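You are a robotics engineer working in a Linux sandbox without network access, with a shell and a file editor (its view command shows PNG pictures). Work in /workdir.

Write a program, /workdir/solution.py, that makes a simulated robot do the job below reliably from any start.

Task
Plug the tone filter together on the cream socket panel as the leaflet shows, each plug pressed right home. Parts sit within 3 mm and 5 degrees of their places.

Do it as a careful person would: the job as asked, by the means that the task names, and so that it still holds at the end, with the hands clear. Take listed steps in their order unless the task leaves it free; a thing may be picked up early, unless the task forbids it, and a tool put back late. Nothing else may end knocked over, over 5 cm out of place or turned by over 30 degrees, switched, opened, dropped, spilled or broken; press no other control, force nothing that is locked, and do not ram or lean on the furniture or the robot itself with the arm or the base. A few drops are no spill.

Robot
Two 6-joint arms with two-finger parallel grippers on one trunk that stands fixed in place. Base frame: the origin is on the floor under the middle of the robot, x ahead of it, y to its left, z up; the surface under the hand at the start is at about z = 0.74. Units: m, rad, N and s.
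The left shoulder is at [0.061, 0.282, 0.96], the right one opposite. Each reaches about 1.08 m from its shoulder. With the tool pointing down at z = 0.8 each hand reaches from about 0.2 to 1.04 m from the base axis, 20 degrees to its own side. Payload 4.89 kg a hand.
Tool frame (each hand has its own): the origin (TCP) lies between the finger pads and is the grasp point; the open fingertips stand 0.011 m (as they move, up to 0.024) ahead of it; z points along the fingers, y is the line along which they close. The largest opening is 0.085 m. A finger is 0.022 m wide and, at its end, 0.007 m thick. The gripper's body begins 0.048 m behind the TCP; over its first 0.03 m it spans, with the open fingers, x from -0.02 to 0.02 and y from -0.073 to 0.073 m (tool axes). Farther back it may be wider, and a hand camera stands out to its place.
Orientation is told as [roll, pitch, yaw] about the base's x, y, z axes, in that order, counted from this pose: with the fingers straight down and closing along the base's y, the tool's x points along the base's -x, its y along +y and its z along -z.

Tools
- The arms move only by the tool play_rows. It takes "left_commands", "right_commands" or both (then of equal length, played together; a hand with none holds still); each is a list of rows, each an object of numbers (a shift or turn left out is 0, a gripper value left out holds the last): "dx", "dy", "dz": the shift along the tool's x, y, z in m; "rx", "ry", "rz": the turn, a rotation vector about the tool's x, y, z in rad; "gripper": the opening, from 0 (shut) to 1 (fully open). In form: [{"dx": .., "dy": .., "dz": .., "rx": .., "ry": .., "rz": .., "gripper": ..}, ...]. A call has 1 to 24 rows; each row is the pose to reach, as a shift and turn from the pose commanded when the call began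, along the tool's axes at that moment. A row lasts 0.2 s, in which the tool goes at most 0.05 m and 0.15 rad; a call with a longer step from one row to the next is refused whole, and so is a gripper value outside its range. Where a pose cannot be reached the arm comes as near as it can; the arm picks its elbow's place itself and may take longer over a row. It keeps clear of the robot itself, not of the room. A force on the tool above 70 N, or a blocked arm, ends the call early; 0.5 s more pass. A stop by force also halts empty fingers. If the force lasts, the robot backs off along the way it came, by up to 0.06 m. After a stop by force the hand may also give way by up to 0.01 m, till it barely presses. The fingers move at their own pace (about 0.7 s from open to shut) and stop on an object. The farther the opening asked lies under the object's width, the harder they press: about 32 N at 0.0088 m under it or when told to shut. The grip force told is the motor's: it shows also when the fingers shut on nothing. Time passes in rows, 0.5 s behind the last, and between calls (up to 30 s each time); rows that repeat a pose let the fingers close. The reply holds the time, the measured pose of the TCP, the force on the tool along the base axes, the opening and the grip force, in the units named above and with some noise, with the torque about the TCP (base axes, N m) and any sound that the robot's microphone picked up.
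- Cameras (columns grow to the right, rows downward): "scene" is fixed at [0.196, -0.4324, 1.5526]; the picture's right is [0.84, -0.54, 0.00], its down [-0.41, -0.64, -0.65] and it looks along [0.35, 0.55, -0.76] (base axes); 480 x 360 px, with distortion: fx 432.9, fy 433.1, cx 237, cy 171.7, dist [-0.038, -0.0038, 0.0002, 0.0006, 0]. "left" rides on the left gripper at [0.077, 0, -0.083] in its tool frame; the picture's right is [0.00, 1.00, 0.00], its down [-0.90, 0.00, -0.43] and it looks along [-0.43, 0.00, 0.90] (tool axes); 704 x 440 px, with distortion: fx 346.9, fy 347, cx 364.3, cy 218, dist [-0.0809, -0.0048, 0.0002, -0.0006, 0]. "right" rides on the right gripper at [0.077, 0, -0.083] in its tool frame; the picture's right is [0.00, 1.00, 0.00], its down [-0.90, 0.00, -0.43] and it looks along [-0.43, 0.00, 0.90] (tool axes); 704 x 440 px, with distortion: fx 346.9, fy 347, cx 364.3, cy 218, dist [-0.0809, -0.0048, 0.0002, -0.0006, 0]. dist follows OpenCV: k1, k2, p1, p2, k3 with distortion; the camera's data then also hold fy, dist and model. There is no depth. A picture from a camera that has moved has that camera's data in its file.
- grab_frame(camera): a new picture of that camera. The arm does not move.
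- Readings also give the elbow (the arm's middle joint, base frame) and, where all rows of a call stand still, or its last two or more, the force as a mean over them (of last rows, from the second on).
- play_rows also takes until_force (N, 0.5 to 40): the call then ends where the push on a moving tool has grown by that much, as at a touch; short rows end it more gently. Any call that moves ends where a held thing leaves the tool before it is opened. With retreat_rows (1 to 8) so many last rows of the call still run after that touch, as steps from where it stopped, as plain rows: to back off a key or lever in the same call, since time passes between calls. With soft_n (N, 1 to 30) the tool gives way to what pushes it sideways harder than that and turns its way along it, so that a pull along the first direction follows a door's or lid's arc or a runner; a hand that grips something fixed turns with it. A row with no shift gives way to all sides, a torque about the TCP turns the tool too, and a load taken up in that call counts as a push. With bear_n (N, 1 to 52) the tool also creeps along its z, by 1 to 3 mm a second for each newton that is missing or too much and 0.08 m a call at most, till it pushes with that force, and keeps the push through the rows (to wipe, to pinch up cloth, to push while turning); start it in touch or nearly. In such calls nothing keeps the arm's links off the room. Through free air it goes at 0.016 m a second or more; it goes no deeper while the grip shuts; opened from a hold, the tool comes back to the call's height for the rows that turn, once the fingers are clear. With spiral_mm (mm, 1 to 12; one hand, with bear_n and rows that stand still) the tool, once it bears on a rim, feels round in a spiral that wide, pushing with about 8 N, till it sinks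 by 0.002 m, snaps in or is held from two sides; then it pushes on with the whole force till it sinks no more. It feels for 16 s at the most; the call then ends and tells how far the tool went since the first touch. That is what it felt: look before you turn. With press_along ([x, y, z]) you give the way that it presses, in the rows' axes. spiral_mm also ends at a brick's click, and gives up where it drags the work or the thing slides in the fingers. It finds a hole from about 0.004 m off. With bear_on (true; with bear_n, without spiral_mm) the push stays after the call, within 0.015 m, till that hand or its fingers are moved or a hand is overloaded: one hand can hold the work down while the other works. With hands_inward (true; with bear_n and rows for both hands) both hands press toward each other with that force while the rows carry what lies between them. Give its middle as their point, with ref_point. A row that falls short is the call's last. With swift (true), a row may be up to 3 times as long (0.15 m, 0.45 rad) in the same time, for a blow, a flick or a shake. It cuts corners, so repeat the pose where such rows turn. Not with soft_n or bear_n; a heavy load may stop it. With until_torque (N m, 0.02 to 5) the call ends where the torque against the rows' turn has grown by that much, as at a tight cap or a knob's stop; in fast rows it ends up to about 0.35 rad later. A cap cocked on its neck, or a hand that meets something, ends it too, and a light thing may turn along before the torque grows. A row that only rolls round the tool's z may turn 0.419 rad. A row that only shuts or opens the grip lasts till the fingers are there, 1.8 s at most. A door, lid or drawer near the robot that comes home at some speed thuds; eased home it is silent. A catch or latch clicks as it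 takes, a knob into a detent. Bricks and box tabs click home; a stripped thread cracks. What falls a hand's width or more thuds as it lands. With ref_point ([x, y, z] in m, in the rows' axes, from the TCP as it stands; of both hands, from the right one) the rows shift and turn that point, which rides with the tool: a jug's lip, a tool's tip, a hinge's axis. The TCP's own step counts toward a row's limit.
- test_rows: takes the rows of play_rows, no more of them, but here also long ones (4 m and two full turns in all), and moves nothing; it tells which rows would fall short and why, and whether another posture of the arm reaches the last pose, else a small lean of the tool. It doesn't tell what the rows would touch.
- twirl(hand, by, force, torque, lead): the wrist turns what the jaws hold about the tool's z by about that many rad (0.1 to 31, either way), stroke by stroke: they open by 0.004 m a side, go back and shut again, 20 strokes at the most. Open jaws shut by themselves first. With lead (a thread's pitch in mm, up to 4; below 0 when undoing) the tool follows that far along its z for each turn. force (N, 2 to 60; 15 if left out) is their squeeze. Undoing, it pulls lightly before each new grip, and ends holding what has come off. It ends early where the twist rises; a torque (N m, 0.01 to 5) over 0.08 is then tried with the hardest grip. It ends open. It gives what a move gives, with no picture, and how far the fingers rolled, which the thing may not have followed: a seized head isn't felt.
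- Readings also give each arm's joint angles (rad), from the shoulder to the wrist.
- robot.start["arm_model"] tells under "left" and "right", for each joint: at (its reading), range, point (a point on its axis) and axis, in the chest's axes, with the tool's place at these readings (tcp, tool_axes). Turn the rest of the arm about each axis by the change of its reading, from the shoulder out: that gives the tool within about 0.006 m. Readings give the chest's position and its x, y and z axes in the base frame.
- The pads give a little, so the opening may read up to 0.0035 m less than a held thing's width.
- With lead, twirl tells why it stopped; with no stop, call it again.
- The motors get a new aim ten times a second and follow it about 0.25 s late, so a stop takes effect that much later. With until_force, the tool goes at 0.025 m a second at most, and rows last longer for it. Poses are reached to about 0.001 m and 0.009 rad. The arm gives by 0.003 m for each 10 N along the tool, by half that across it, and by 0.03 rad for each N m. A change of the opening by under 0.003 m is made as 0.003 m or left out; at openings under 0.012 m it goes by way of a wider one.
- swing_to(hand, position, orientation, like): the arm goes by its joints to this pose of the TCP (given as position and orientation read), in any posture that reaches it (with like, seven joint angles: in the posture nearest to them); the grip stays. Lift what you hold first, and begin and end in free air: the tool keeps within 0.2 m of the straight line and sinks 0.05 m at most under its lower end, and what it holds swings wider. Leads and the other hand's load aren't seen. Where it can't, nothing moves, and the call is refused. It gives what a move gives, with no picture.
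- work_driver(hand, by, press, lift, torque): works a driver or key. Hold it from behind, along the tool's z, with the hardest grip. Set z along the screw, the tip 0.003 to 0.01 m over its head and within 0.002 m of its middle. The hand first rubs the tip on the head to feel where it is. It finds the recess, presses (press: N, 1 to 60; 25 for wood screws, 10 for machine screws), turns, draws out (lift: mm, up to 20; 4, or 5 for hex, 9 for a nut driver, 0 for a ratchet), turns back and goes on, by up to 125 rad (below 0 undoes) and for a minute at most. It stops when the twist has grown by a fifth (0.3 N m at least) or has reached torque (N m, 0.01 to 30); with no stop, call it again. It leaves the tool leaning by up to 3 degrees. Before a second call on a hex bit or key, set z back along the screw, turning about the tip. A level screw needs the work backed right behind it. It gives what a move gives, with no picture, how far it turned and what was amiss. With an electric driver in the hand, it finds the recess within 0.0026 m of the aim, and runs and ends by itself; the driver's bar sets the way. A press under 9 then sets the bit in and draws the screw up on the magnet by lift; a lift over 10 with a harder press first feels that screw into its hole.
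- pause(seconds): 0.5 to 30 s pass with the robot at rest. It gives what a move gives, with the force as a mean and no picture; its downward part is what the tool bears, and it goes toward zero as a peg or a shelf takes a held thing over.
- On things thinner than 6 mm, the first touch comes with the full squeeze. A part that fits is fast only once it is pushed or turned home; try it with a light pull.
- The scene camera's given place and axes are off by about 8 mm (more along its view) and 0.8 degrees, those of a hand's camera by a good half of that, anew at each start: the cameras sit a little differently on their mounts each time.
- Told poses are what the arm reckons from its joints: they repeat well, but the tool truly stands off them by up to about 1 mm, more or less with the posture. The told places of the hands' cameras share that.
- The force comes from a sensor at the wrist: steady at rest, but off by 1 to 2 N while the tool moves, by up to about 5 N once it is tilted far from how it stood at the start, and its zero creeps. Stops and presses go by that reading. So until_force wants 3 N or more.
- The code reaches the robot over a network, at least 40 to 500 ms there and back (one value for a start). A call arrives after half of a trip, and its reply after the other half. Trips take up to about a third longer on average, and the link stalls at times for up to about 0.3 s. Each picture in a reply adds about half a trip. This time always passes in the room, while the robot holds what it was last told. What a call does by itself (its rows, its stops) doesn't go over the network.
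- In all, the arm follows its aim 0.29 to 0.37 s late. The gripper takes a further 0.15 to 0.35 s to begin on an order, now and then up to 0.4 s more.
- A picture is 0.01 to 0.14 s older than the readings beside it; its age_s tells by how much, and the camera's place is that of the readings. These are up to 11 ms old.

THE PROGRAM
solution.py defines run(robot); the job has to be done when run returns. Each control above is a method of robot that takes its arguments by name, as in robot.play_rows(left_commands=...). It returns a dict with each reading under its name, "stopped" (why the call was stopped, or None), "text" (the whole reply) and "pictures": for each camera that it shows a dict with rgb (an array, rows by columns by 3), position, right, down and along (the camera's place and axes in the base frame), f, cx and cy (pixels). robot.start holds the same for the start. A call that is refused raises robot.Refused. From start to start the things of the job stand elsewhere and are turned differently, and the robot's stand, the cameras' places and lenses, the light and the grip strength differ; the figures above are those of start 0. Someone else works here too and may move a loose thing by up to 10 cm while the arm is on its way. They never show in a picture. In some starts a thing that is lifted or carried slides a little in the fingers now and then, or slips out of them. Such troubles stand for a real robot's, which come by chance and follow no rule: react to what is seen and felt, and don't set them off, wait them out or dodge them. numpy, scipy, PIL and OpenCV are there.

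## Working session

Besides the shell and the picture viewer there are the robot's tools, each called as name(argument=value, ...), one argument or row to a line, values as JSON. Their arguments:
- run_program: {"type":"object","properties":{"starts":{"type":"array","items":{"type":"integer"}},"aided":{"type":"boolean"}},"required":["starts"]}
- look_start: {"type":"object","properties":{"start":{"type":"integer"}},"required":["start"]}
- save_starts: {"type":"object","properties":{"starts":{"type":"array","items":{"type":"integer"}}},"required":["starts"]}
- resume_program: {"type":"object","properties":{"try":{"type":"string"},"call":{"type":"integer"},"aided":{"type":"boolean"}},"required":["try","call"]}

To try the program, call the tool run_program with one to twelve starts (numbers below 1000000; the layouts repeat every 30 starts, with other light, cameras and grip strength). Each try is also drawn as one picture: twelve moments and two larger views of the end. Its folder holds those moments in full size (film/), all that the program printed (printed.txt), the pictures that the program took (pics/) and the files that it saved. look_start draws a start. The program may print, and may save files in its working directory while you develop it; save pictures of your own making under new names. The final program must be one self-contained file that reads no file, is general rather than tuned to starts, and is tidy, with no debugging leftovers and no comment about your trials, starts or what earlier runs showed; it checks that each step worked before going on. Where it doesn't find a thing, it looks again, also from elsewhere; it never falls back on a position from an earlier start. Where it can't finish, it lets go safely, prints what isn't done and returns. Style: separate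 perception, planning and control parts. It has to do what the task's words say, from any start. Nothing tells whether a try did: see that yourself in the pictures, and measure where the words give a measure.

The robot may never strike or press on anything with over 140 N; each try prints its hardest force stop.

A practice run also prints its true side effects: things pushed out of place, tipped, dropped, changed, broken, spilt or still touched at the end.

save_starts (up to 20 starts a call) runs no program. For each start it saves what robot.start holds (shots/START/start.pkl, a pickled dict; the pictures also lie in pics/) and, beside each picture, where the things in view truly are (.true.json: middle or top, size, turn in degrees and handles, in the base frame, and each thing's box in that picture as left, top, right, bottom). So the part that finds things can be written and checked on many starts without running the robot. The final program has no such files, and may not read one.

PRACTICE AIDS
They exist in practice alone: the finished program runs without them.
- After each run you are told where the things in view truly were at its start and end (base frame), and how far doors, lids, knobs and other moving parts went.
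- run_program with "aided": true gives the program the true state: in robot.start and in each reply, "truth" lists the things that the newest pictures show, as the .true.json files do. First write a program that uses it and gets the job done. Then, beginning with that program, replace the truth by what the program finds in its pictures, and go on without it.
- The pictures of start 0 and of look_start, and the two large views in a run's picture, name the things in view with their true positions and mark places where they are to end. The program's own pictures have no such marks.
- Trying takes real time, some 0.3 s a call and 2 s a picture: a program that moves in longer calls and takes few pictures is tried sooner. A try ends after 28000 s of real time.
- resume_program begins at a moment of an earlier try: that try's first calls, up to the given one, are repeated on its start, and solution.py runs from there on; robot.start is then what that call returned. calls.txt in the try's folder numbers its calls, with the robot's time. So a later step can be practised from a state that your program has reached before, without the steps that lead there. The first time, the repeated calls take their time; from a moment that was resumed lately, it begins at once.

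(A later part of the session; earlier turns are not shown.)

View /workdir/tmp/m.png

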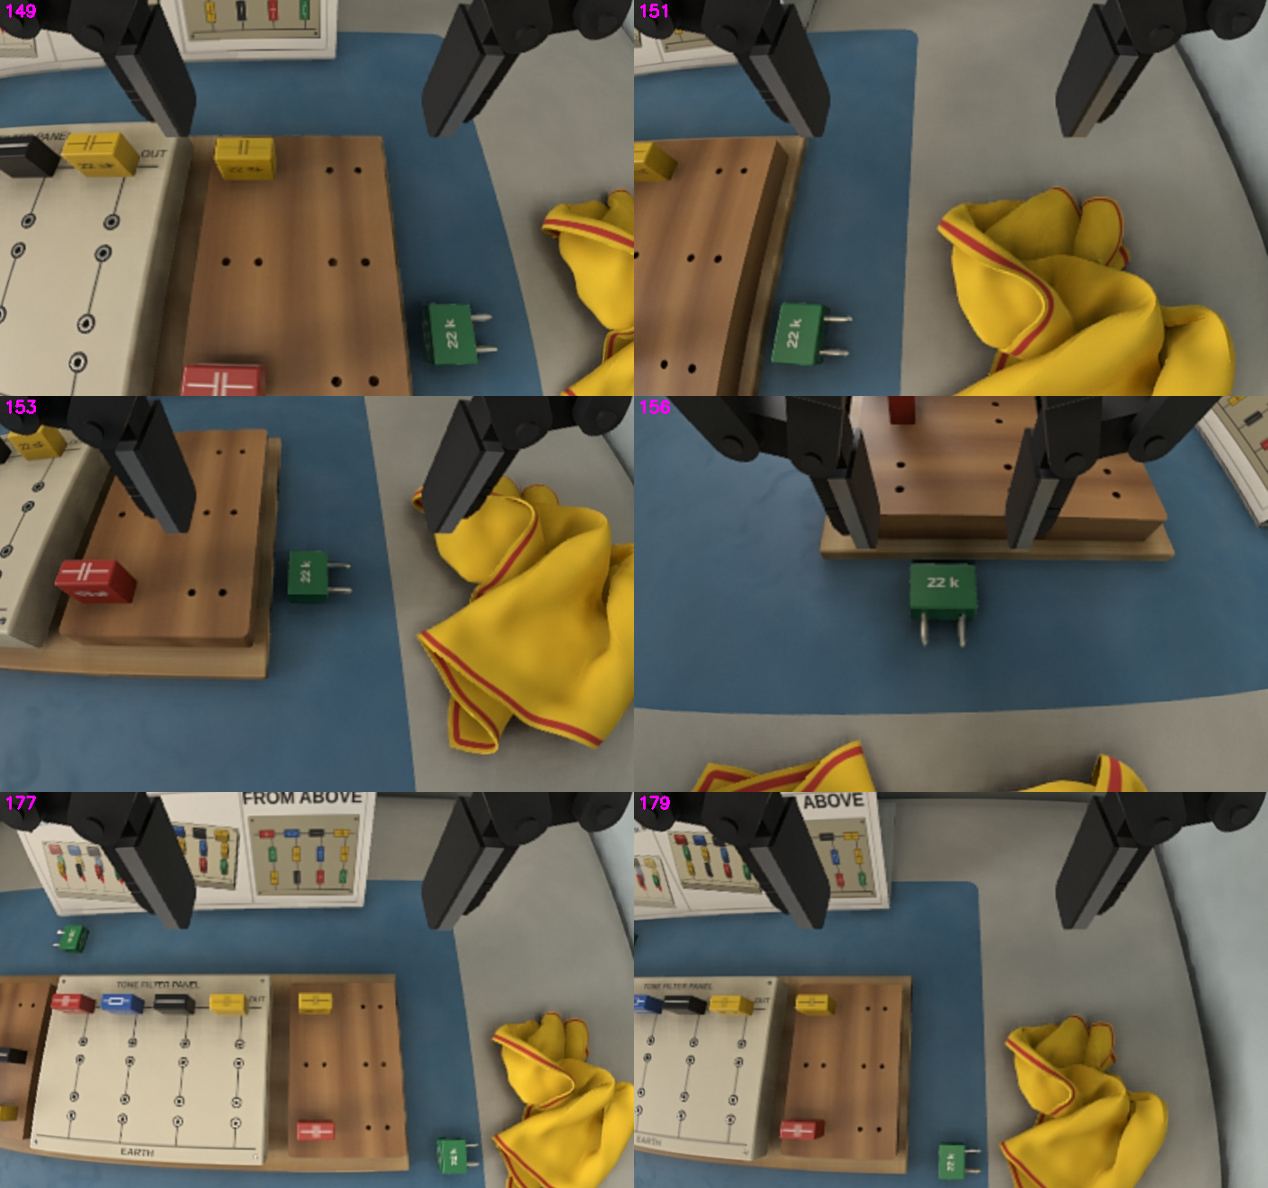

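run_program(
  starts=[2112,2143,2174,2205,2236,2267,2298,2329,2360,2391,2422,2453],
)

```text
start 2112: the program ran to its end; ended at 650 s after 310 calls; force stops 0; side effects: none; picture: runs/016_start2112/film.png
truly, at the start (base frame, m): red capacitor plug middle [0.463, 0.187, 0.753], turned -1.0 degrees; blue resistor plug middle [0.585, 0.179, 0.775], turned -90.0 degrees; black link plug middle [0.585, 0.117, 0.775], turned -90.0 degrees; yellow capacitor plug middle [0.523, 0.117, 0.775], turned -90.0 degrees; green resistor plug middle [0.647, 0.117, 0.775], turned -90.0 degrees; yellow capacitor plug middle [0.639, 0.229, 0.75], turned -174.0 degrees; blue resistor plug middle [0.579, -0.342, 0.752], turned -73.0 degrees; yellow capacitor plug middle [0.647, -0.227, 0.775], turned -90.0 degrees; yellow capacitor plug middle [0.62, -0.34, 0.753], turned 55.0 degrees; black link plug middle [0.585, -0.227, 0.775], turned -90.0 degrees; red capacitor plug middle [0.425, -0.185, 0.748], turned -78.0 degrees; green resistor plug middle [0.424, -0.284, 0.748], turned 85.0 degrees; bulged capacitor middle [0.5, 0.36, 0.775], turned -90.0 degrees; cream socket panel middle [0.585, -0.055, 0.766], turned -90.0 degrees; small plywood block middle [0.5, 0.36, 0.749], turned -90.0 degrees; plug-in kit board middle [0.585, -0.055, 0.755], turned -90.0 degrees
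truly, at the end (base frame, m): red capacitor plug middle [0.538, -0.093, 0.788], turned 0.0 degrees; blue resistor plug middle [0.642, -0.027, 0.788], turned -90.0 degrees; black link plug middle [0.538, -0.036, 0.788], turned 0.0 degrees; yellow capacitor plug middle [0.595, -0.036, 0.788], turned 0.0 degrees; green resistor plug middle [0.538, -0.15, 0.788], turned 0.0 degrees; yellow capacitor plug middle [0.595, -0.15, 0.788], turned 0.0 degrees; blue resistor plug middle [0.595, -0.093, 0.788], turned 180.0 degrees; yellow capacitor plug middle [0.642, -0.14, 0.788], turned -90.0 degrees; yellow capacitor plug middle [0.538, 0.021, 0.788], turned 180.0 degrees; black link plug middle [0.642, -0.083, 0.788], turned -90.0 degrees; red capacitor plug middle [0.642, 0.03, 0.788], turned 90.0 degrees; green resistor plug middle [0.595, 0.021, 0.788], turned 180.0 degrees; bulged capacitor middle [0.5, 0.36, 0.775], turned -90.0 degrees; small plywood block middle [0.5, 0.36, 0.749], turned -90.0 degrees; yellow duster middle [0.545, -0.506, 0.758], its own corners [[0.592, -0.48, 0.741], [0.633, -0.557, 0.752], [0.457, -0.513, 0.741], [0.438, -0.433, 0.742]], 24% lying open; green capacitor cover middle [0.495, 0.565, 0.821], turned -90.0 degrees
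All plugs are pressed home.

start 2143: the program ran to its end; ended at 585 s after 304 calls; force stops 0; side effects: none; picture: runs/016_start2143/film.png
truly, at the start (base frame, m): red capacitor plug middle [0.573, 0.279, 0.775], turned -90.0 degrees; blue resistor plug middle [0.645, 0.328, 0.754], turned -127.0 degrees; black link plug middle [0.635, 0.217, 0.775], turned -90.0 degrees; yellow capacitor plug middle [0.573, 0.217, 0.775], turned -90.0 degrees; green resistor plug middle [0.796, 0.177, 0.748], turned -130.0 degrees; yellow capacitor plug middle [0.697, 0.279, 0.775], turned -90.0 degrees; blue resistor plug middle [0.635, -0.189, 0.775], turned -90.0 degrees; yellow capacitor plug middle [0.697, -0.127, 0.775], turned -90.0 degrees; yellow capacitor plug middle [0.687, -0.253, 0.748], turned -117.0 degrees; black link plug middle [0.635, -0.127, 0.775], turned -90.0 degrees; red capacitor plug middle [0.573, -0.127, 0.775], turned -90.0 degrees; green resistor plug middle [0.51, -0.2, 0.752], turned 9.0 degrees; bulged capacitor middle [0.55, 0.46, 0.775], turned -90.0 degrees; steel thumb nut middle [0.545, 0.583, 0.858], turned -90.0 degrees; small plywood block middle [0.55, 0.46, 0.749], turned -90.0 degrees; yellow duster middle [0.595, -0.406, 0.758], its own corners [[0.642, -0.38, 0.741], [0.683, -0.457, 0.752], [0.507, -0.413, 0.741], [0.488, -0.333, 0.742]], 24% lying open
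truly, at the end (base frame, m): red capacitor plug middle [0.692, 0.13, 0.788], turned -90.0 degrees; blue resistor plug middle [0.692, 0.073, 0.788], turned 90.0 degrees; black link plug middle [0.588, 0.064, 0.788], turned 0.0 degrees; yellow capacitor plug middle [0.692, -0.041, 0.788], turned -90.0 degrees; green resistor plug middle [0.588, -0.05, 0.788], turned 0.0 degrees; yellow capacitor plug middle [0.645, 0.064, 0.788], turned 0.0 degrees; blue resistor plug middle [0.645, 0.007, 0.788], turned 180.0 degrees; yellow capacitor plug middle [0.645, -0.05, 0.788], turned 180.0 degrees; yellow capacitor plug middle [0.588, 0.121, 0.788], turned 180.0 degrees; black link plug middle [0.692, 0.017, 0.788], turned -90.0 degrees; red capacitor plug middle [0.588, 0.007, 0.788], turned 180.0 degrees; green resistor plug middle [0.645, 0.121, 0.788], turned 180.0 degrees; steel thumb nut middle [0.545, 0.583, 0.858], turned -90.0 degrees; bulged capacitor middle [0.55, 0.46, 0.775], turned -90.0 degrees; small plywood block middle [0.55, 0.46, 0.749], turned -90.0 degrees; yellow duster middle [0.595, -0.406, 0.758], its own corners [[0.642, -0.38, 0.741], [0.683, -0.457, 0.752], [0.507, -0.413, 0.741], [0.488, -0.333, 0.742]], 24% lying open
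middle row, place 1: the green plug is not where it was; looking again.
All plugs are pressed home.

start 2174: the program ran to its end; ended at 602 s after 290 calls; force stops 0; side effects: none; picture: runs/016_start2174/film.png
truly, at the start (base frame, m): red capacitor plug middle [0.485, 0.176, 0.748], turned 137.0 degrees; blue resistor plug middle [0.611, 0.239, 0.748], turned 132.0 degrees; black link plug middle [0.635, 0.117, 0.775], turned -90.0 degrees; yellow capacitor plug middle [0.573, 0.117, 0.775], turned -90.0 degrees; green resistor plug middle [0.697, 0.117, 0.775], turned -90.0 degrees; yellow capacitor plug middle [0.697, 0.179, 0.775], turned -90.0 degrees; blue resistor plug middle [0.6, -0.434, 0.748], turned 119.0 degrees; yellow capacitor plug middle [0.697, -0.227, 0.775], turned -90.0 degrees; yellow capacitor plug middle [0.697, -0.289, 0.775], turned -90.0 degrees; black link plug middle [0.635, -0.227, 0.775], turned -90.0 degrees; red capacitor plug middle [0.491, -0.166, 0.748], turned -37.0 degrees; green resistor plug middle [0.492, -0.335, 0.748], turned -154.0 degrees; cream socket panel middle [0.635, -0.055, 0.766], turned -90.0 degrees; yellow duster middle [0.595, -0.506, 0.758], its own corners [[0.644, -0.48, 0.741], [0.683, -0.557, 0.752], [0.507, -0.513, 0.741], [0.488, -0.433, 0.742]], 24% lying open; plug-in kit board middle [0.635, -0.055, 0.755], turned -90.0 degrees; bulged capacitor middle [0.55, 0.36, 0.775], turned -90.0 degrees
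truly, at the end (base frame, m): red capacitor plug middle [0.588, -0.093, 0.788], turned 0.0 degrees; blue resistor plug middle [0.645, -0.093, 0.788], turned 0.0 degrees; black link plug middle [0.588, -0.036, 0.788], turned 0.0 degrees; yellow capacitor plug middle [0.645, -0.036, 0.788], turned 0.0 degrees; green resistor plug middle [0.645, 0.021, 0.788], turned 0.0 degrees; yellow capacitor plug middle [0.588, 0.021, 0.788], turned 0.0 degrees; blue resistor plug middle [0.693, -0.026, 0.788], turned -90.0 degrees; yellow capacitor plug middle [0.645, -0.15, 0.788], turned -180.0 degrees; yellow capacitor plug middle [0.693, -0.14, 0.788], turned -90.0 degrees; black link plug middle [0.693, -0.083, 0.788], turned -90.0 degrees; red capacitor plug middle [0.693, 0.03, 0.788], turned 90.0 degrees; green resistor plug middle [0.588, -0.15, 0.788], turned 180.0 degrees; steel thumb nut middle [0.545, 0.483, 0.858], turned -90.0 degrees; bulged capacitor middle [0.55, 0.36, 0.775], turned -90.0 degrees; small plywood block middle [0.55, 0.36, 0.749], turned -90.0 degrees; yellow duster middle [0.595, -0.506, 0.757], its own corners [[0.647, -0.481, 0.741], [0.683, -0.557, 0.752], [0.507, -0.513, 0.741], [0.487, -0.432, 0.742]], 24% lying open
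All plugs are pressed home.

start 2205: the program ran to its end; ended at 697 s after 303 calls; force stops 0; side effects: none; picture: runs/016_start2205/film.png
truly, at the start (base frame, m): red capacitor plug middle [0.523, 0.279, 0.775], turned -90.0 degrees; blue resistor plug middle [0.573, 0.344, 0.748], turned 96.0 degrees; black link plug middle [0.585, 0.217, 0.775], turned -90.0 degrees; yellow capacitor plug middle [0.523, 0.217, 0.775], turned -90.0 degrees; green resistor plug middle [0.736, 0.217, 0.748], turned -74.0 degrees; yellow capacitor plug middle [0.647, 0.279, 0.775], turned -90.0 degrees; blue resistor plug middle [0.562, -0.256, 0.748], turned -142.0 degrees; yellow capacitor plug middle [0.647, -0.127, 0.775], turned -90.0 degrees; yellow capacitor plug middle [0.647, -0.189, 0.775], turned -90.0 degrees; black link plug middle [0.585, -0.127, 0.775], turned -90.0 degrees; red capacitor plug middle [0.451, -0.086, 0.748], turned -46.0 degrees; green resistor plug middle [0.49, -0.253, 0.761], turned 9.0 degrees; yellow duster middle [0.545, -0.406, 0.758], its own corners [[0.592, -0.38, 0.741], [0.633, -0.457, 0.752], [0.457, -0.413, 0.741], [0.438, -0.333, 0.742]], 24% lying open; bulged capacitor middle [0.5, 0.46, 0.775], turned -90.0 degrees; cream socket panel middle [0.585, 0.045, 0.766], turned -90.0 degrees; small plywood block middle [0.5, 0.46, 0.749], turned -90.0 degrees
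truly, at the end (base frame, m): red capacitor plug middle [0.642, 0.13, 0.788], turned -90.0 degrees; blue resistor plug middle [0.595, 0.007, 0.788], turned 0.0 degrees; black link plug middle [0.538, 0.064, 0.788], turned 0.0 degrees; yellow capacitor plug middle [0.538, 0.121, 0.788], turned 0.0 degrees; green resistor plug middle [0.538, -0.05, 0.788], turned 0.0 degrees; yellow capacitor plug middle [0.595, 0.064, 0.788], turned 0.0 degrees; blue resistor plug middle [0.642, 0.073, 0.788], turned 90.0 degrees; yellow capacitor plug middle [0.595, -0.05, 0.788], turned -180.0 degrees; yellow capacitor plug middle [0.643, -0.04, 0.788], turned -90.0 degrees; black link plug middle [0.642, 0.017, 0.788], turned -90.0 degrees; red capacitor plug middle [0.538, 0.007, 0.788], turned -180.0 degrees; green resistor plug middle [0.595, 0.121, 0.788], turned 0.0 degrees; bulged capacitor middle [0.5, 0.46, 0.775], turned -90.0 degrees; small plywood block middle [0.5, 0.46, 0.749], turned -90.0 degrees; yellow duster middle [0.545, -0.406, 0.758], its own corners [[0.592, -0.38, 0.741], [0.633, -0.457, 0.752], [0.457, -0.413, 0.741], [0.438, -0.333, 0.742]], 24% lying open; green capacitor cover middle [0.495, 0.665, 0.821], turned -90.0 degrees
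All plugs are pressed home.

start 2236: the program ran to its end; ended at 612 s after 308 calls; force stops 0; side effects: none; picture: runs/016_start2236/film.png
truly, at the start (base frame, m): red capacitor plug middle [0.61, 0.187, 0.748], turned 77.0 degrees; blue resistor plug middle [0.69, 0.216, 0.748], turned 32.0 degrees; black link plug middle [0.685, 0.067, 0.775], turned -90.0 degrees; yellow capacitor plug middle [0.623, 0.067, 0.775], turned -90.0 degrees; green resistor plug middle [0.83, 0.078, 0.748], turned -58.0 degrees; yellow capacitor plug middle [0.747, 0.129, 0.775], turned -90.0 degrees; blue resistor plug middle [0.685, -0.339, 0.775], turned -90.0 degrees; yellow capacitor plug middle [0.747, -0.277, 0.775], turned -90.0 degrees; yellow capacitor plug middle [0.717, -0.398, 0.748], turned -6.0 degrees; black link plug middle [0.685, -0.277, 0.775], turned -90.0 degrees; red capacitor plug middle [0.529, -0.22, 0.748], turned -31.0 degrees; green resistor plug middle [0.623, -0.339, 0.775], turned -90.0 degrees; bulged capacitor middle [0.6, 0.31, 0.775], turned -90.0 degrees; small plywood block middle [0.6, 0.31, 0.749], turned -90.0 degrees; cream socket panel middle [0.685, -0.105, 0.766], turned -90.0 degrees; plug-in kit board middle [0.685, -0.105, 0.755], turned -90.0 degrees
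truly, at the end (base frame, m): red capacitor plug middle [0.638, -0.143, 0.788], turned 180.0 degrees; blue resistor plug middle [0.695, -0.143, 0.788], turned 0.0 degrees; black link plug middle [0.638, -0.086, 0.788], turned 0.0 degrees; yellow capacitor plug middle [0.695, -0.2, 0.788], turned 180.0 degrees; green resistor plug middle [0.638, -0.2, 0.788], turned 0.0 degrees; yellow capacitor plug middle [0.695, -0.086, 0.788], turned 0.0 degrees; blue resistor plug middle [0.742, -0.076, 0.788], turned -90.0 degrees; yellow capacitor plug middle [0.742, -0.19, 0.788], turned -90.0 degrees; yellow capacitor plug middle [0.638, -0.029, 0.788], turned 180.0 degrees; black link plug middle [0.742, -0.133, 0.788], turned -90.0 degrees; red capacitor plug middle [0.743, -0.02, 0.788], turned 90.0 degrees; green resistor plug middle [0.695, -0.029, 0.788], turned 180.0 degrees; steel thumb nut middle [0.595, 0.433, 0.858], turned -90.0 degrees; bulged capacitor middle [0.6, 0.31, 0.775], turned -90.0 degrees; small plywood block middle [0.6, 0.31, 0.749], turned -90.0 degrees; yellow duster middle [0.645, -0.556, 0.758], its own corners [[0.692, -0.53, 0.741], [0.733, -0.607, 0.752], [0.557, -0.563, 0.741], [0.538, -0.483, 0.742]], 24% lying open
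All plugs are pressed home.

start 2267: the program ran to its end; ended at 609 s after 318 calls; force stops 0; side effects: none; picture: runs/016_start2267/film.png
truly, at the start (base frame, m): red capacitor plug middle [0.452, 0.203, 0.748], turned 153.0 degrees; blue resistor plug middle [0.606, 0.233, 0.752], turned -114.0 degrees; black link plug middle [0.585, 0.117, 0.775], turned -90.0 degrees; yellow capacitor plug middle [0.523, 0.117, 0.775], turned -90.0 degrees; green resistor plug middle [0.647, 0.117, 0.775], turned -90.0 degrees; yellow capacitor plug middle [0.647, 0.179, 0.775], turned -90.0 degrees; blue resistor plug middle [0.574, -0.357, 0.748], turned -26.0 degrees; yellow capacitor plug middle [0.647, -0.227, 0.775], turned -90.0 degrees; yellow capacitor plug middle [0.647, -0.289, 0.775], turned -90.0 degrees; black link plug middle [0.585, -0.227, 0.775], turned -90.0 degrees; red capacitor plug middle [0.523, -0.227, 0.775], turned -90.0 degrees; green resistor plug middle [0.509, -0.355, 0.748], turned 122.0 degrees; yellow duster middle [0.545, -0.506, 0.758], its own corners [[0.592, -0.48, 0.741], [0.633, -0.557, 0.752], [0.457, -0.513, 0.741], [0.438, -0.433, 0.742]], 24% lying open; bulged capacitor middle [0.5, 0.36, 0.775], turned -90.0 degrees; steel thumb nut middle [0.495, 0.483, 0.858], turned -90.0 degrees; small plywood block middle [0.5, 0.36, 0.749], turned -90.0 degrees
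truly, at the end (base frame, m): red capacitor plug middle [0.538, -0.093, 0.788], turned 0.0 degrees; blue resistor plug middle [0.595, -0.093, 0.788], turned 0.0 degrees; black link plug middle [0.538, -0.036, 0.788], turned 0.0 degrees; yellow capacitor plug middle [0.595, -0.036, 0.788], turned 0.0 degrees; green resistor plug middle [0.595, 0.021, 0.788], turned 0.0 degrees; yellow capacitor plug middle [0.538, 0.021, 0.788], turned 0.0 degrees; blue resistor plug middle [0.643, -0.027, 0.788], turned 90.0 degrees; yellow capacitor plug middle [0.596, -0.15, 0.788], turned -180.0 degrees; yellow capacitor plug middle [0.643, -0.14, 0.788], turned -90.0 degrees; black link plug middle [0.643, -0.083, 0.788], turned -90.0 degrees; red capacitor plug middle [0.643, 0.031, 0.788], turned -90.0 degrees; green resistor plug middle [0.539, -0.15, 0.788], turned -180.0 degrees; steel thumb nut middle [0.495, 0.483, 0.858], turned -90.0 degrees; bulged capacitor middle [0.5, 0.36, 0.775], turned -90.0 degrees; small plywood block middle [0.5, 0.36, 0.749], turned -90.0 degrees; yellow duster middle [0.545, -0.506, 0.758], its own corners [[0.592, -0.48, 0.741], [0.633, -0.557, 0.752], [0.457, -0.513, 0.741], [0.438, -0.433, 0.742]], 24% lying open
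middle row, place 3: the blue plug is not where it was; looking again.
All plugs are pressed home.

start 2298: the program ran to its end; ended at 503 s after 237 calls; force stops 0; side effects: none; picture: runs/016_start2298/film.png
truly, at the start (base frame, m): red capacitor plug middle [0.436, 0.147, 0.748], turned 141.0 degrees; blue resistor plug middle [0.585, 0.129, 0.775], turned -90.0 degrees; black link plug middle [0.585, 0.067, 0.775], turned -90.0 degrees; yellow capacitor plug middle [0.523, 0.067, 0.775], turned -90.0 degrees; green resistor plug middle [0.647, 0.067, 0.775], turned -90.0 degrees; yellow capacitor plug middle [0.647, 0.129, 0.775], turned -90.0 degrees; blue resistor plug middle [0.585, -0.339, 0.775], turned -90.0 degrees; yellow capacitor plug middle [0.647, -0.277, 0.775], turned -90.0 degrees; yellow capacitor plug middle [0.647, -0.339, 0.775], turned -90.0 degrees; black link plug middle [0.585, -0.277, 0.775], turned -90.0 degrees; red capacitor plug middle [0.523, -0.277, 0.775], turned -90.0 degrees; green resistor plug middle [0.481, -0.411, 0.748], turned 157.0 degrees; bulged capacitor middle [0.5, 0.31, 0.775], turned -90.0 degrees; steel thumb nut middle [0.495, 0.433, 0.858], turned -90.0 degrees; yellow duster middle [0.545, -0.556, 0.758], its own corners [[0.592, -0.53, 0.741], [0.633, -0.607, 0.752], [0.457, -0.563, 0.741], [0.438, -0.483, 0.742]], 24% lying open; small plywood block middle [0.5, 0.31, 0.749], turned -90.0 degrees
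truly, at the end (base frame, m): red capacitor plug middle [0.538, -0.143, 0.788], turned 0.0 degrees; blue resistor plug middle [0.643, -0.077, 0.788], turned -90.0 degrees; black link plug middle [0.538, -0.086, 0.788], turned 0.0 degrees; yellow capacitor plug middle [0.595, -0.086, 0.788], turned 0.0 degrees; green resistor plug middle [0.538, -0.2, 0.788], turned 180.0 degrees; yellow capacitor plug middle [0.539, -0.029, 0.788], turned 0.0 degrees; blue resistor plug middle [0.595, -0.143, 0.788], turned 180.0 degrees; yellow capacitor plug middle [0.595, -0.2, 0.788], turned 180.0 degrees; yellow capacitor plug middle [0.642, -0.19, 0.788], turned -90.0 degrees; black link plug middle [0.643, -0.133, 0.788], turned -90.0 degrees; red capacitor plug middle [0.643, -0.019, 0.788], turned -90.0 degrees; green resistor plug middle [0.596, -0.029, 0.788], turned 180.0 degrees; bulged capacitor middle [0.5, 0.31, 0.775], turned -90.0 degrees; small plywood block middle [0.5, 0.31, 0.749], turned -90.0 degrees; yellow duster middle [0.545, -0.556, 0.758], its own corners [[0.592, -0.53, 0.741], [0.633, -0.607, 0.752], [0.457, -0.563, 0.741], [0.438, -0.483, 0.742]], 24% lying open; power supply chassis middle [0.54, 0.515, 0.8], turned -90.0 degrees
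All plugs are pressed home.

start 2329: the program ran to its end; ended at 701 s after 316 calls; force stops 0; side effects: none; picture: runs/016_start2329/film.png
truly, at the start (base frame, m): red capacitor plug middle [0.563, 0.288, 0.753], turned -8.0 degrees; blue resistor plug middle [0.686, 0.345, 0.748], turned 125.0 degrees; black link plug middle [0.685, 0.217, 0.775], turned -90.0 degrees; yellow capacitor plug middle [0.623, 0.217, 0.775], turned -90.0 degrees; green resistor plug middle [0.813, 0.214, 0.748], turned 155.0 degrees; yellow capacitor plug middle [0.735, 0.341, 0.748], turned 75.0 degrees; blue resistor plug middle [0.685, -0.189, 0.775], turned -90.0 degrees; yellow capacitor plug middle [0.747, -0.127, 0.775], turned -90.0 degrees; yellow capacitor plug middle [0.747, -0.189, 0.775], turned -90.0 degrees; black link plug middle [0.685, -0.127, 0.775], turned -90.0 degrees; red capacitor plug middle [0.623, -0.127, 0.775], turned -90.0 degrees; green resistor plug middle [0.653, -0.243, 0.748], turned -92.0 degrees; bulged capacitor middle [0.6, 0.46, 0.775], turned -90.0 degrees; steel thumb nut middle [0.595, 0.583, 0.858], turned -90.0 degrees; small plywood block middle [0.6, 0.46, 0.749], turned -90.0 degrees; green capacitor cover middle [0.595, 0.665, 0.821], turned -90.0 degrees
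truly, at the end (base frame, m): red capacitor plug middle [0.639, 0.007, 0.788], turned 0.0 degrees; blue resistor plug middle [0.696, 0.007, 0.788], turned 0.0 degrees; black link plug middle [0.639, 0.064, 0.788], turned 0.0 degrees; yellow capacitor plug middle [0.639, 0.121, 0.788], turned 0.0 degrees; green resistor plug middle [0.639, -0.05, 0.788], turned 0.0 degrees; yellow capacitor plug middle [0.743, -0.04, 0.788], turned 90.0 degrees; blue resistor plug middle [0.743, 0.074, 0.788], turned -90.0 degrees; yellow capacitor plug middle [0.696, -0.05, 0.788], turned 180.0 degrees; yellow capacitor plug middle [0.696, 0.064, 0.788], turned 180.0 degrees; black link plug middle [0.743, 0.017, 0.788], turned -90.0 degrees; red capacitor plug middle [0.743, 0.131, 0.788], turned -90.0 degrees; green resistor plug middle [0.696, 0.121, 0.788], turned 180.0 degrees; steel thumb nut middle [0.595, 0.583, 0.858], turned -90.0 degrees; bulged capacitor middle [0.6, 0.46, 0.775], turned -90.0 degrees; small plywood block middle [0.6, 0.46, 0.749], turned -90.0 degrees; yellow duster middle [0.645, -0.406, 0.758], its own corners [[0.692, -0.38, 0.741], [0.733, -0.457, 0.752], [0.557, -0.413, 0.741], [0.538, -0.333, 0.742]], 24% lying open
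All plugs are pressed home.

start 2360: the program ran to its end; ended at 523 s after 250 calls; force stops 0; side effects: none; picture: runs/016_start2360/film.png
truly, at the start (base frame, m): red capacitor plug middle [0.48, 0.251, 0.748], turned -5.0 degrees; blue resistor plug middle [0.585, 0.243, 0.748], turned -39.0 degrees; black link plug middle [0.585, 0.117, 0.775], turned -90.0 degrees; yellow capacitor plug middle [0.523, 0.117, 0.775], turned -90.0 degrees; green resistor plug middle [0.647, 0.117, 0.775], turned -90.0 degrees; yellow capacitor plug middle [0.647, 0.179, 0.775], turned -90.0 degrees; blue resistor plug middle [0.585, -0.289, 0.775], turned -90.0 degrees; yellow capacitor plug middle [0.647, -0.227, 0.775], turned -90.0 degrees; yellow capacitor plug middle [0.647, -0.289, 0.775], turned -90.0 degrees; black link plug middle [0.585, -0.227, 0.775], turned -90.0 degrees; red capacitor plug middle [0.523, -0.227, 0.775], turned -90.0 degrees; green resistor plug middle [0.442, -0.311, 0.748], turned -70.0 degrees; cream socket panel middle [0.585, -0.055, 0.766], turned -90.0 degrees; plug-in kit board middle [0.585, -0.055, 0.755], turned -90.0 degrees; bulged capacitor middle [0.5, 0.36, 0.775], turned -90.0 degrees; tone filter leaflet middle [0.867, -0.045, 0.873], turned -90.0 degrees
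truly, at the end (base frame, m): red capacitor plug middle [0.539, -0.093, 0.788], turned 0.0 degrees; blue resistor plug middle [0.596, -0.093, 0.788], turned 0.0 degrees; black link plug middle [0.538, -0.036, 0.788], turned 0.0 degrees; yellow capacitor plug middle [0.596, -0.036, 0.788], turned 0.0 degrees; green resistor plug middle [0.595, 0.021, 0.788], turned 0.0 degrees; yellow capacitor plug middle [0.538, 0.021, 0.788], turned 0.0 degrees; blue resistor plug middle [0.643, -0.026, 0.788], turned -90.0 degrees; yellow capacitor plug middle [0.595, -0.15, 0.788], turned -180.0 degrees; yellow capacitor plug middle [0.643, -0.14, 0.788], turned -90.0 degrees; black link plug middle [0.643, -0.083, 0.788], turned -90.0 degrees; red capacitor plug middle [0.643, 0.031, 0.788], turned -90.0 degrees; green resistor plug middle [0.539, -0.15, 0.788], turned 180.0 degrees; steel thumb nut middle [0.495, 0.483, 0.858], turned -90.0 degrees; bulged capacitor middle [0.5, 0.36, 0.775], turned -90.0 degrees; small plywood block middle [0.5, 0.36, 0.749], turned -90.0 degrees; yellow duster middle [0.545, -0.506, 0.758], its own corners [[0.592, -0.48, 0.741], [0.633, -0.557, 0.752], [0.457, -0.513, 0.741], [0.438, -0.433, 0.742]], 24% lying open
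All plugs are pressed home.

start 2391: the program ran to its end; ended at 561 s after 271 calls; force stops 0; side effects: none; picture: runs/016_start2391/film.png
truly, at the start (base frame, m): red capacitor plug middle [0.673, 0.279, 0.775], turned -90.0 degrees; blue resistor plug middle [0.735, 0.279, 0.775], turned -90.0 degrees; black link plug middle [0.735, 0.217, 0.775], turned -90.0 degrees; yellow capacitor plug middle [0.673, 0.217, 0.775], turned -90.0 degrees; green resistor plug middle [0.889, 0.169, 0.748], turned -106.0 degrees; yellow capacitor plug middle [0.797, 0.279, 0.775], turned -90.0 degrees; blue resistor plug middle [0.735, -0.189, 0.775], turned -90.0 degrees; yellow capacitor plug middle [0.797, -0.127, 0.775], turned -90.0 degrees; yellow capacitor plug middle [0.774, -0.249, 0.748], turned -84.0 degrees; black link plug middle [0.735, -0.127, 0.775], turned -90.0 degrees; red capacitor plug middle [0.673, -0.127, 0.775], turned -90.0 degrees; green resistor plug middle [0.601, -0.203, 0.748], turned -40.0 degrees; yellow duster middle [0.695, -0.406, 0.758], its own corners [[0.742, -0.379, 0.741], [0.783, -0.457, 0.752], [0.607, -0.413, 0.741], [0.588, -0.332, 0.742]], 24% lying open; bulged capacitor middle [0.65, 0.46, 0.775], turned -90.0 degrees; small plywood block middle [0.65, 0.46, 0.749], turned -90.0 degrees; steel thumb nut middle [0.645, 0.583, 0.858], turned -90.0 degrees
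truly, at the end (base frame, m): red capacitor plug middle [0.792, 0.13, 0.788], turned -90.0 degrees; blue resistor plug middle [0.792, 0.073, 0.788], turned -90.0 degrees; black link plug middle [0.688, 0.064, 0.788], turned 0.0 degrees; yellow capacitor plug middle [0.792, -0.041, 0.788], turned -90.0 degrees; green resistor plug middle [0.688, -0.05, 0.788], turned 0.0 degrees; yellow capacitor plug middle [0.745, 0.064, 0.788], turned 0.0 degrees; blue resistor plug middle [0.745, 0.007, 0.788], turned 180.0 degrees; yellow capacitor plug middle [0.745, -0.05, 0.788], turned 180.0 degrees; yellow capacitor plug middle [0.688, 0.121, 0.788], turned 180.0 degrees; black link plug middle [0.792, 0.016, 0.788], turned -90.0 degrees; red capacitor plug middle [0.688, 0.007, 0.788], turned 180.0 degrees; green resistor plug middle [0.745, 0.121, 0.788], turned 180.0 degrees; steel thumb nut middle [0.645, 0.583, 0.858], turned -90.0 degrees; bulged capacitor middle [0.65, 0.46, 0.775], turned -90.0 degrees; small plywood block middle [0.65, 0.46, 0.749], turned -90.0 degrees; green capacitor cover middle [0.645, 0.665, 0.821], turned -90.0 degrees
All plugs are pressed home.

start 2422: the program ran to its end; ended at 559 s after 292 calls; force stops 0; side effects: none; picture: runs/016_start2422/film.png
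truly, at the start (base frame, m): red capacitor plug middle [0.593, 0.183, 0.75], turned 124.0 degrees; blue resistor plug middle [0.659, 0.195, 0.748], turned -1.0 degrees; black link plug middle [0.685, 0.067, 0.775], turned -90.0 degrees; yellow capacitor plug middle [0.623, 0.067, 0.775], turned -90.0 degrees; green resistor plug middle [0.808, 0.101, 0.753], turned -180.0 degrees; yellow capacitor plug middle [0.747, 0.129, 0.775], turned -90.0 degrees; blue resistor plug middle [0.685, -0.339, 0.775], turned -90.0 degrees; yellow capacitor plug middle [0.747, -0.277, 0.775], turned -90.0 degrees; yellow capacitor plug middle [0.725, -0.393, 0.752], turned 69.0 degrees; black link plug middle [0.685, -0.277, 0.775], turned -90.0 degrees; red capacitor plug middle [0.55, -0.246, 0.748], turned 100.0 degrees; green resistor plug middle [0.588, -0.392, 0.752], turned -91.0 degrees; bulged capacitor middle [0.6, 0.31, 0.775], turned -90.0 degrees; small plywood block middle [0.6, 0.31, 0.749], turned -90.0 degrees; steel thumb nut middle [0.595, 0.433, 0.858], turned -90.0 degrees; cream socket panel middle [0.685, -0.105, 0.766], turned -90.0 degrees
truly, at the end (base frame, m): red capacitor plug middle [0.639, -0.143, 0.788], turned 0.0 degrees; blue resistor plug middle [0.696, -0.143, 0.788], turned 0.0 degrees; black link plug middle [0.639, -0.086, 0.788], turned 0.0 degrees; yellow capacitor plug middle [0.696, -0.2, 0.788], turned -180.0 degrees; green resistor plug middle [0.639, -0.2, 0.788], turned 0.0 degrees; yellow capacitor plug middle [0.639, -0.029, 0.788], turned 0.0 degrees; blue resistor plug middle [0.743, -0.077, 0.788], turned -90.0 degrees; yellow capacitor plug middle [0.743, -0.191, 0.788], turned -90.0 degrees; yellow capacitor plug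 middle [0.696, -0.086, 0.788], turned -180.0 degrees; black link plug middle [0.743, -0.134, 0.788], turned -90.0 degrees; red capacitor plug middle [0.743, -0.02, 0.788], turned 90.0 degrees; green resistor plug middle [0.696, -0.029, 0.788], turned -180.0 degrees; bulged capacitor middle [0.6, 0.31, 0.775], turned -90.0 degrees; small plywood block middle [0.6, 0.31, 0.749], turned -90.0 degrees; yellow duster middle [0.645, -0.556, 0.758], its own corners [[0.692, -0.53, 0.741], [0.733, -0.607, 0.752], [0.557, -0.563, 0.741], [0.538, -0.483, 0.742]], 24% lying open; green capacitor cover middle [0.595, 0.515, 0.821], turned -90.0 degrees
All plugs are pressed home.

start 2453: the program ran to its end; ended at 631 s after 311 calls; force stops 0; side effects: none; picture: runs/016_start2453/film.png
truly, at the start (base frame, m): red capacitor plug middle [0.588, 0.14, 0.748], turned 180.0 degrees; blue resistor plug middle [0.735, 0.129, 0.775], turned -90.0 degrees; black link plug middle [0.735, 0.067, 0.775], turned -90.0 degrees; yellow capacitor plug middle [0.673, 0.067, 0.775], turned -90.0 degrees; green resistor plug middle [0.859, 0.067, 0.753], turned 1.0 degrees; yellow capacitor plug middle [0.766, 0.195, 0.748], turned 65.0 degrees; blue resistor plug middle [0.735, -0.339, 0.775], turned -90.0 degrees; yellow capacitor plug middle [0.797, -0.277, 0.775], turned -90.0 degrees; yellow capacitor plug middle [0.76, -0.404, 0.748], turned 172.0 degrees; black link plug middle [0.735, -0.277, 0.775], turned -90.0 degrees; red capacitor plug middle [0.673, -0.277, 0.775], turned -90.0 degrees; green resistor plug middle [0.667, -0.39, 0.753], turned -64.0 degrees; yellow duster middle [0.695, -0.556, 0.758], its own corners [[0.742, -0.529, 0.741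], [0.783, -0.607, 0.752], [0.607, -0.563, 0.741], [0.588, -0.482, 0.742]], 24% lying open; bulged capacitor middle [0.65, 0.31, 0.775], turned -90.0 degrees; steel thumb nut middle [0.645, 0.433, 0.858], turned -90.0 degrees; small plywood block middle [0.65, 0.31, 0.749], turned -90.0 degrees
truly, at the end (base frame, m): red capacitor plug middle [0.688, -0.143, 0.788], turned 0.0 degrees; blue resistor plug middle [0.792, -0.076, 0.788], turned -90.0 degrees; black link plug middle [0.688, -0.086, 0.788], turned 0.0 degrees; yellow capacitor plug middle [0.688, -0.029, 0.788], turned 0.0 degrees; green resistor plug middle [0.688, -0.2, 0.788], turned 180.0 degrees; yellow capacitor plug middle [0.745, -0.2, 0.788], turned 0.0 degrees; blue resistor plug middle [0.745, -0.143, 0.788], turned 180.0 degrees; yellow capacitor plug middle [0.792, -0.19, 0.788], turned -90.0 degrees; yellow capacitor plug middle [0.745, -0.086, 0.788], turned 180.0 degrees; black link plug middle [0.792, -0.133, 0.788], turned -90.0 degrees; red capacitor plug middle [0.792, -0.019, 0.788], turned -90.0 degrees; green resistor plug middle [0.745, -0.029, 0.788], turned 180.0 degrees; steel thumb nut middle [0.645, 0.433, 0.858], turned -90.0 degrees; bulged capacitor middle [0.65, 0.31, 0.775], turned -90.0 degrees; small plywood block middle [0.65, 0.31, 0.749], turned -90.0 degrees; green capacitor cover middle [0.645, 0.515, 0.821], turned -90.0 degrees
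All plugs are pressed home.
```

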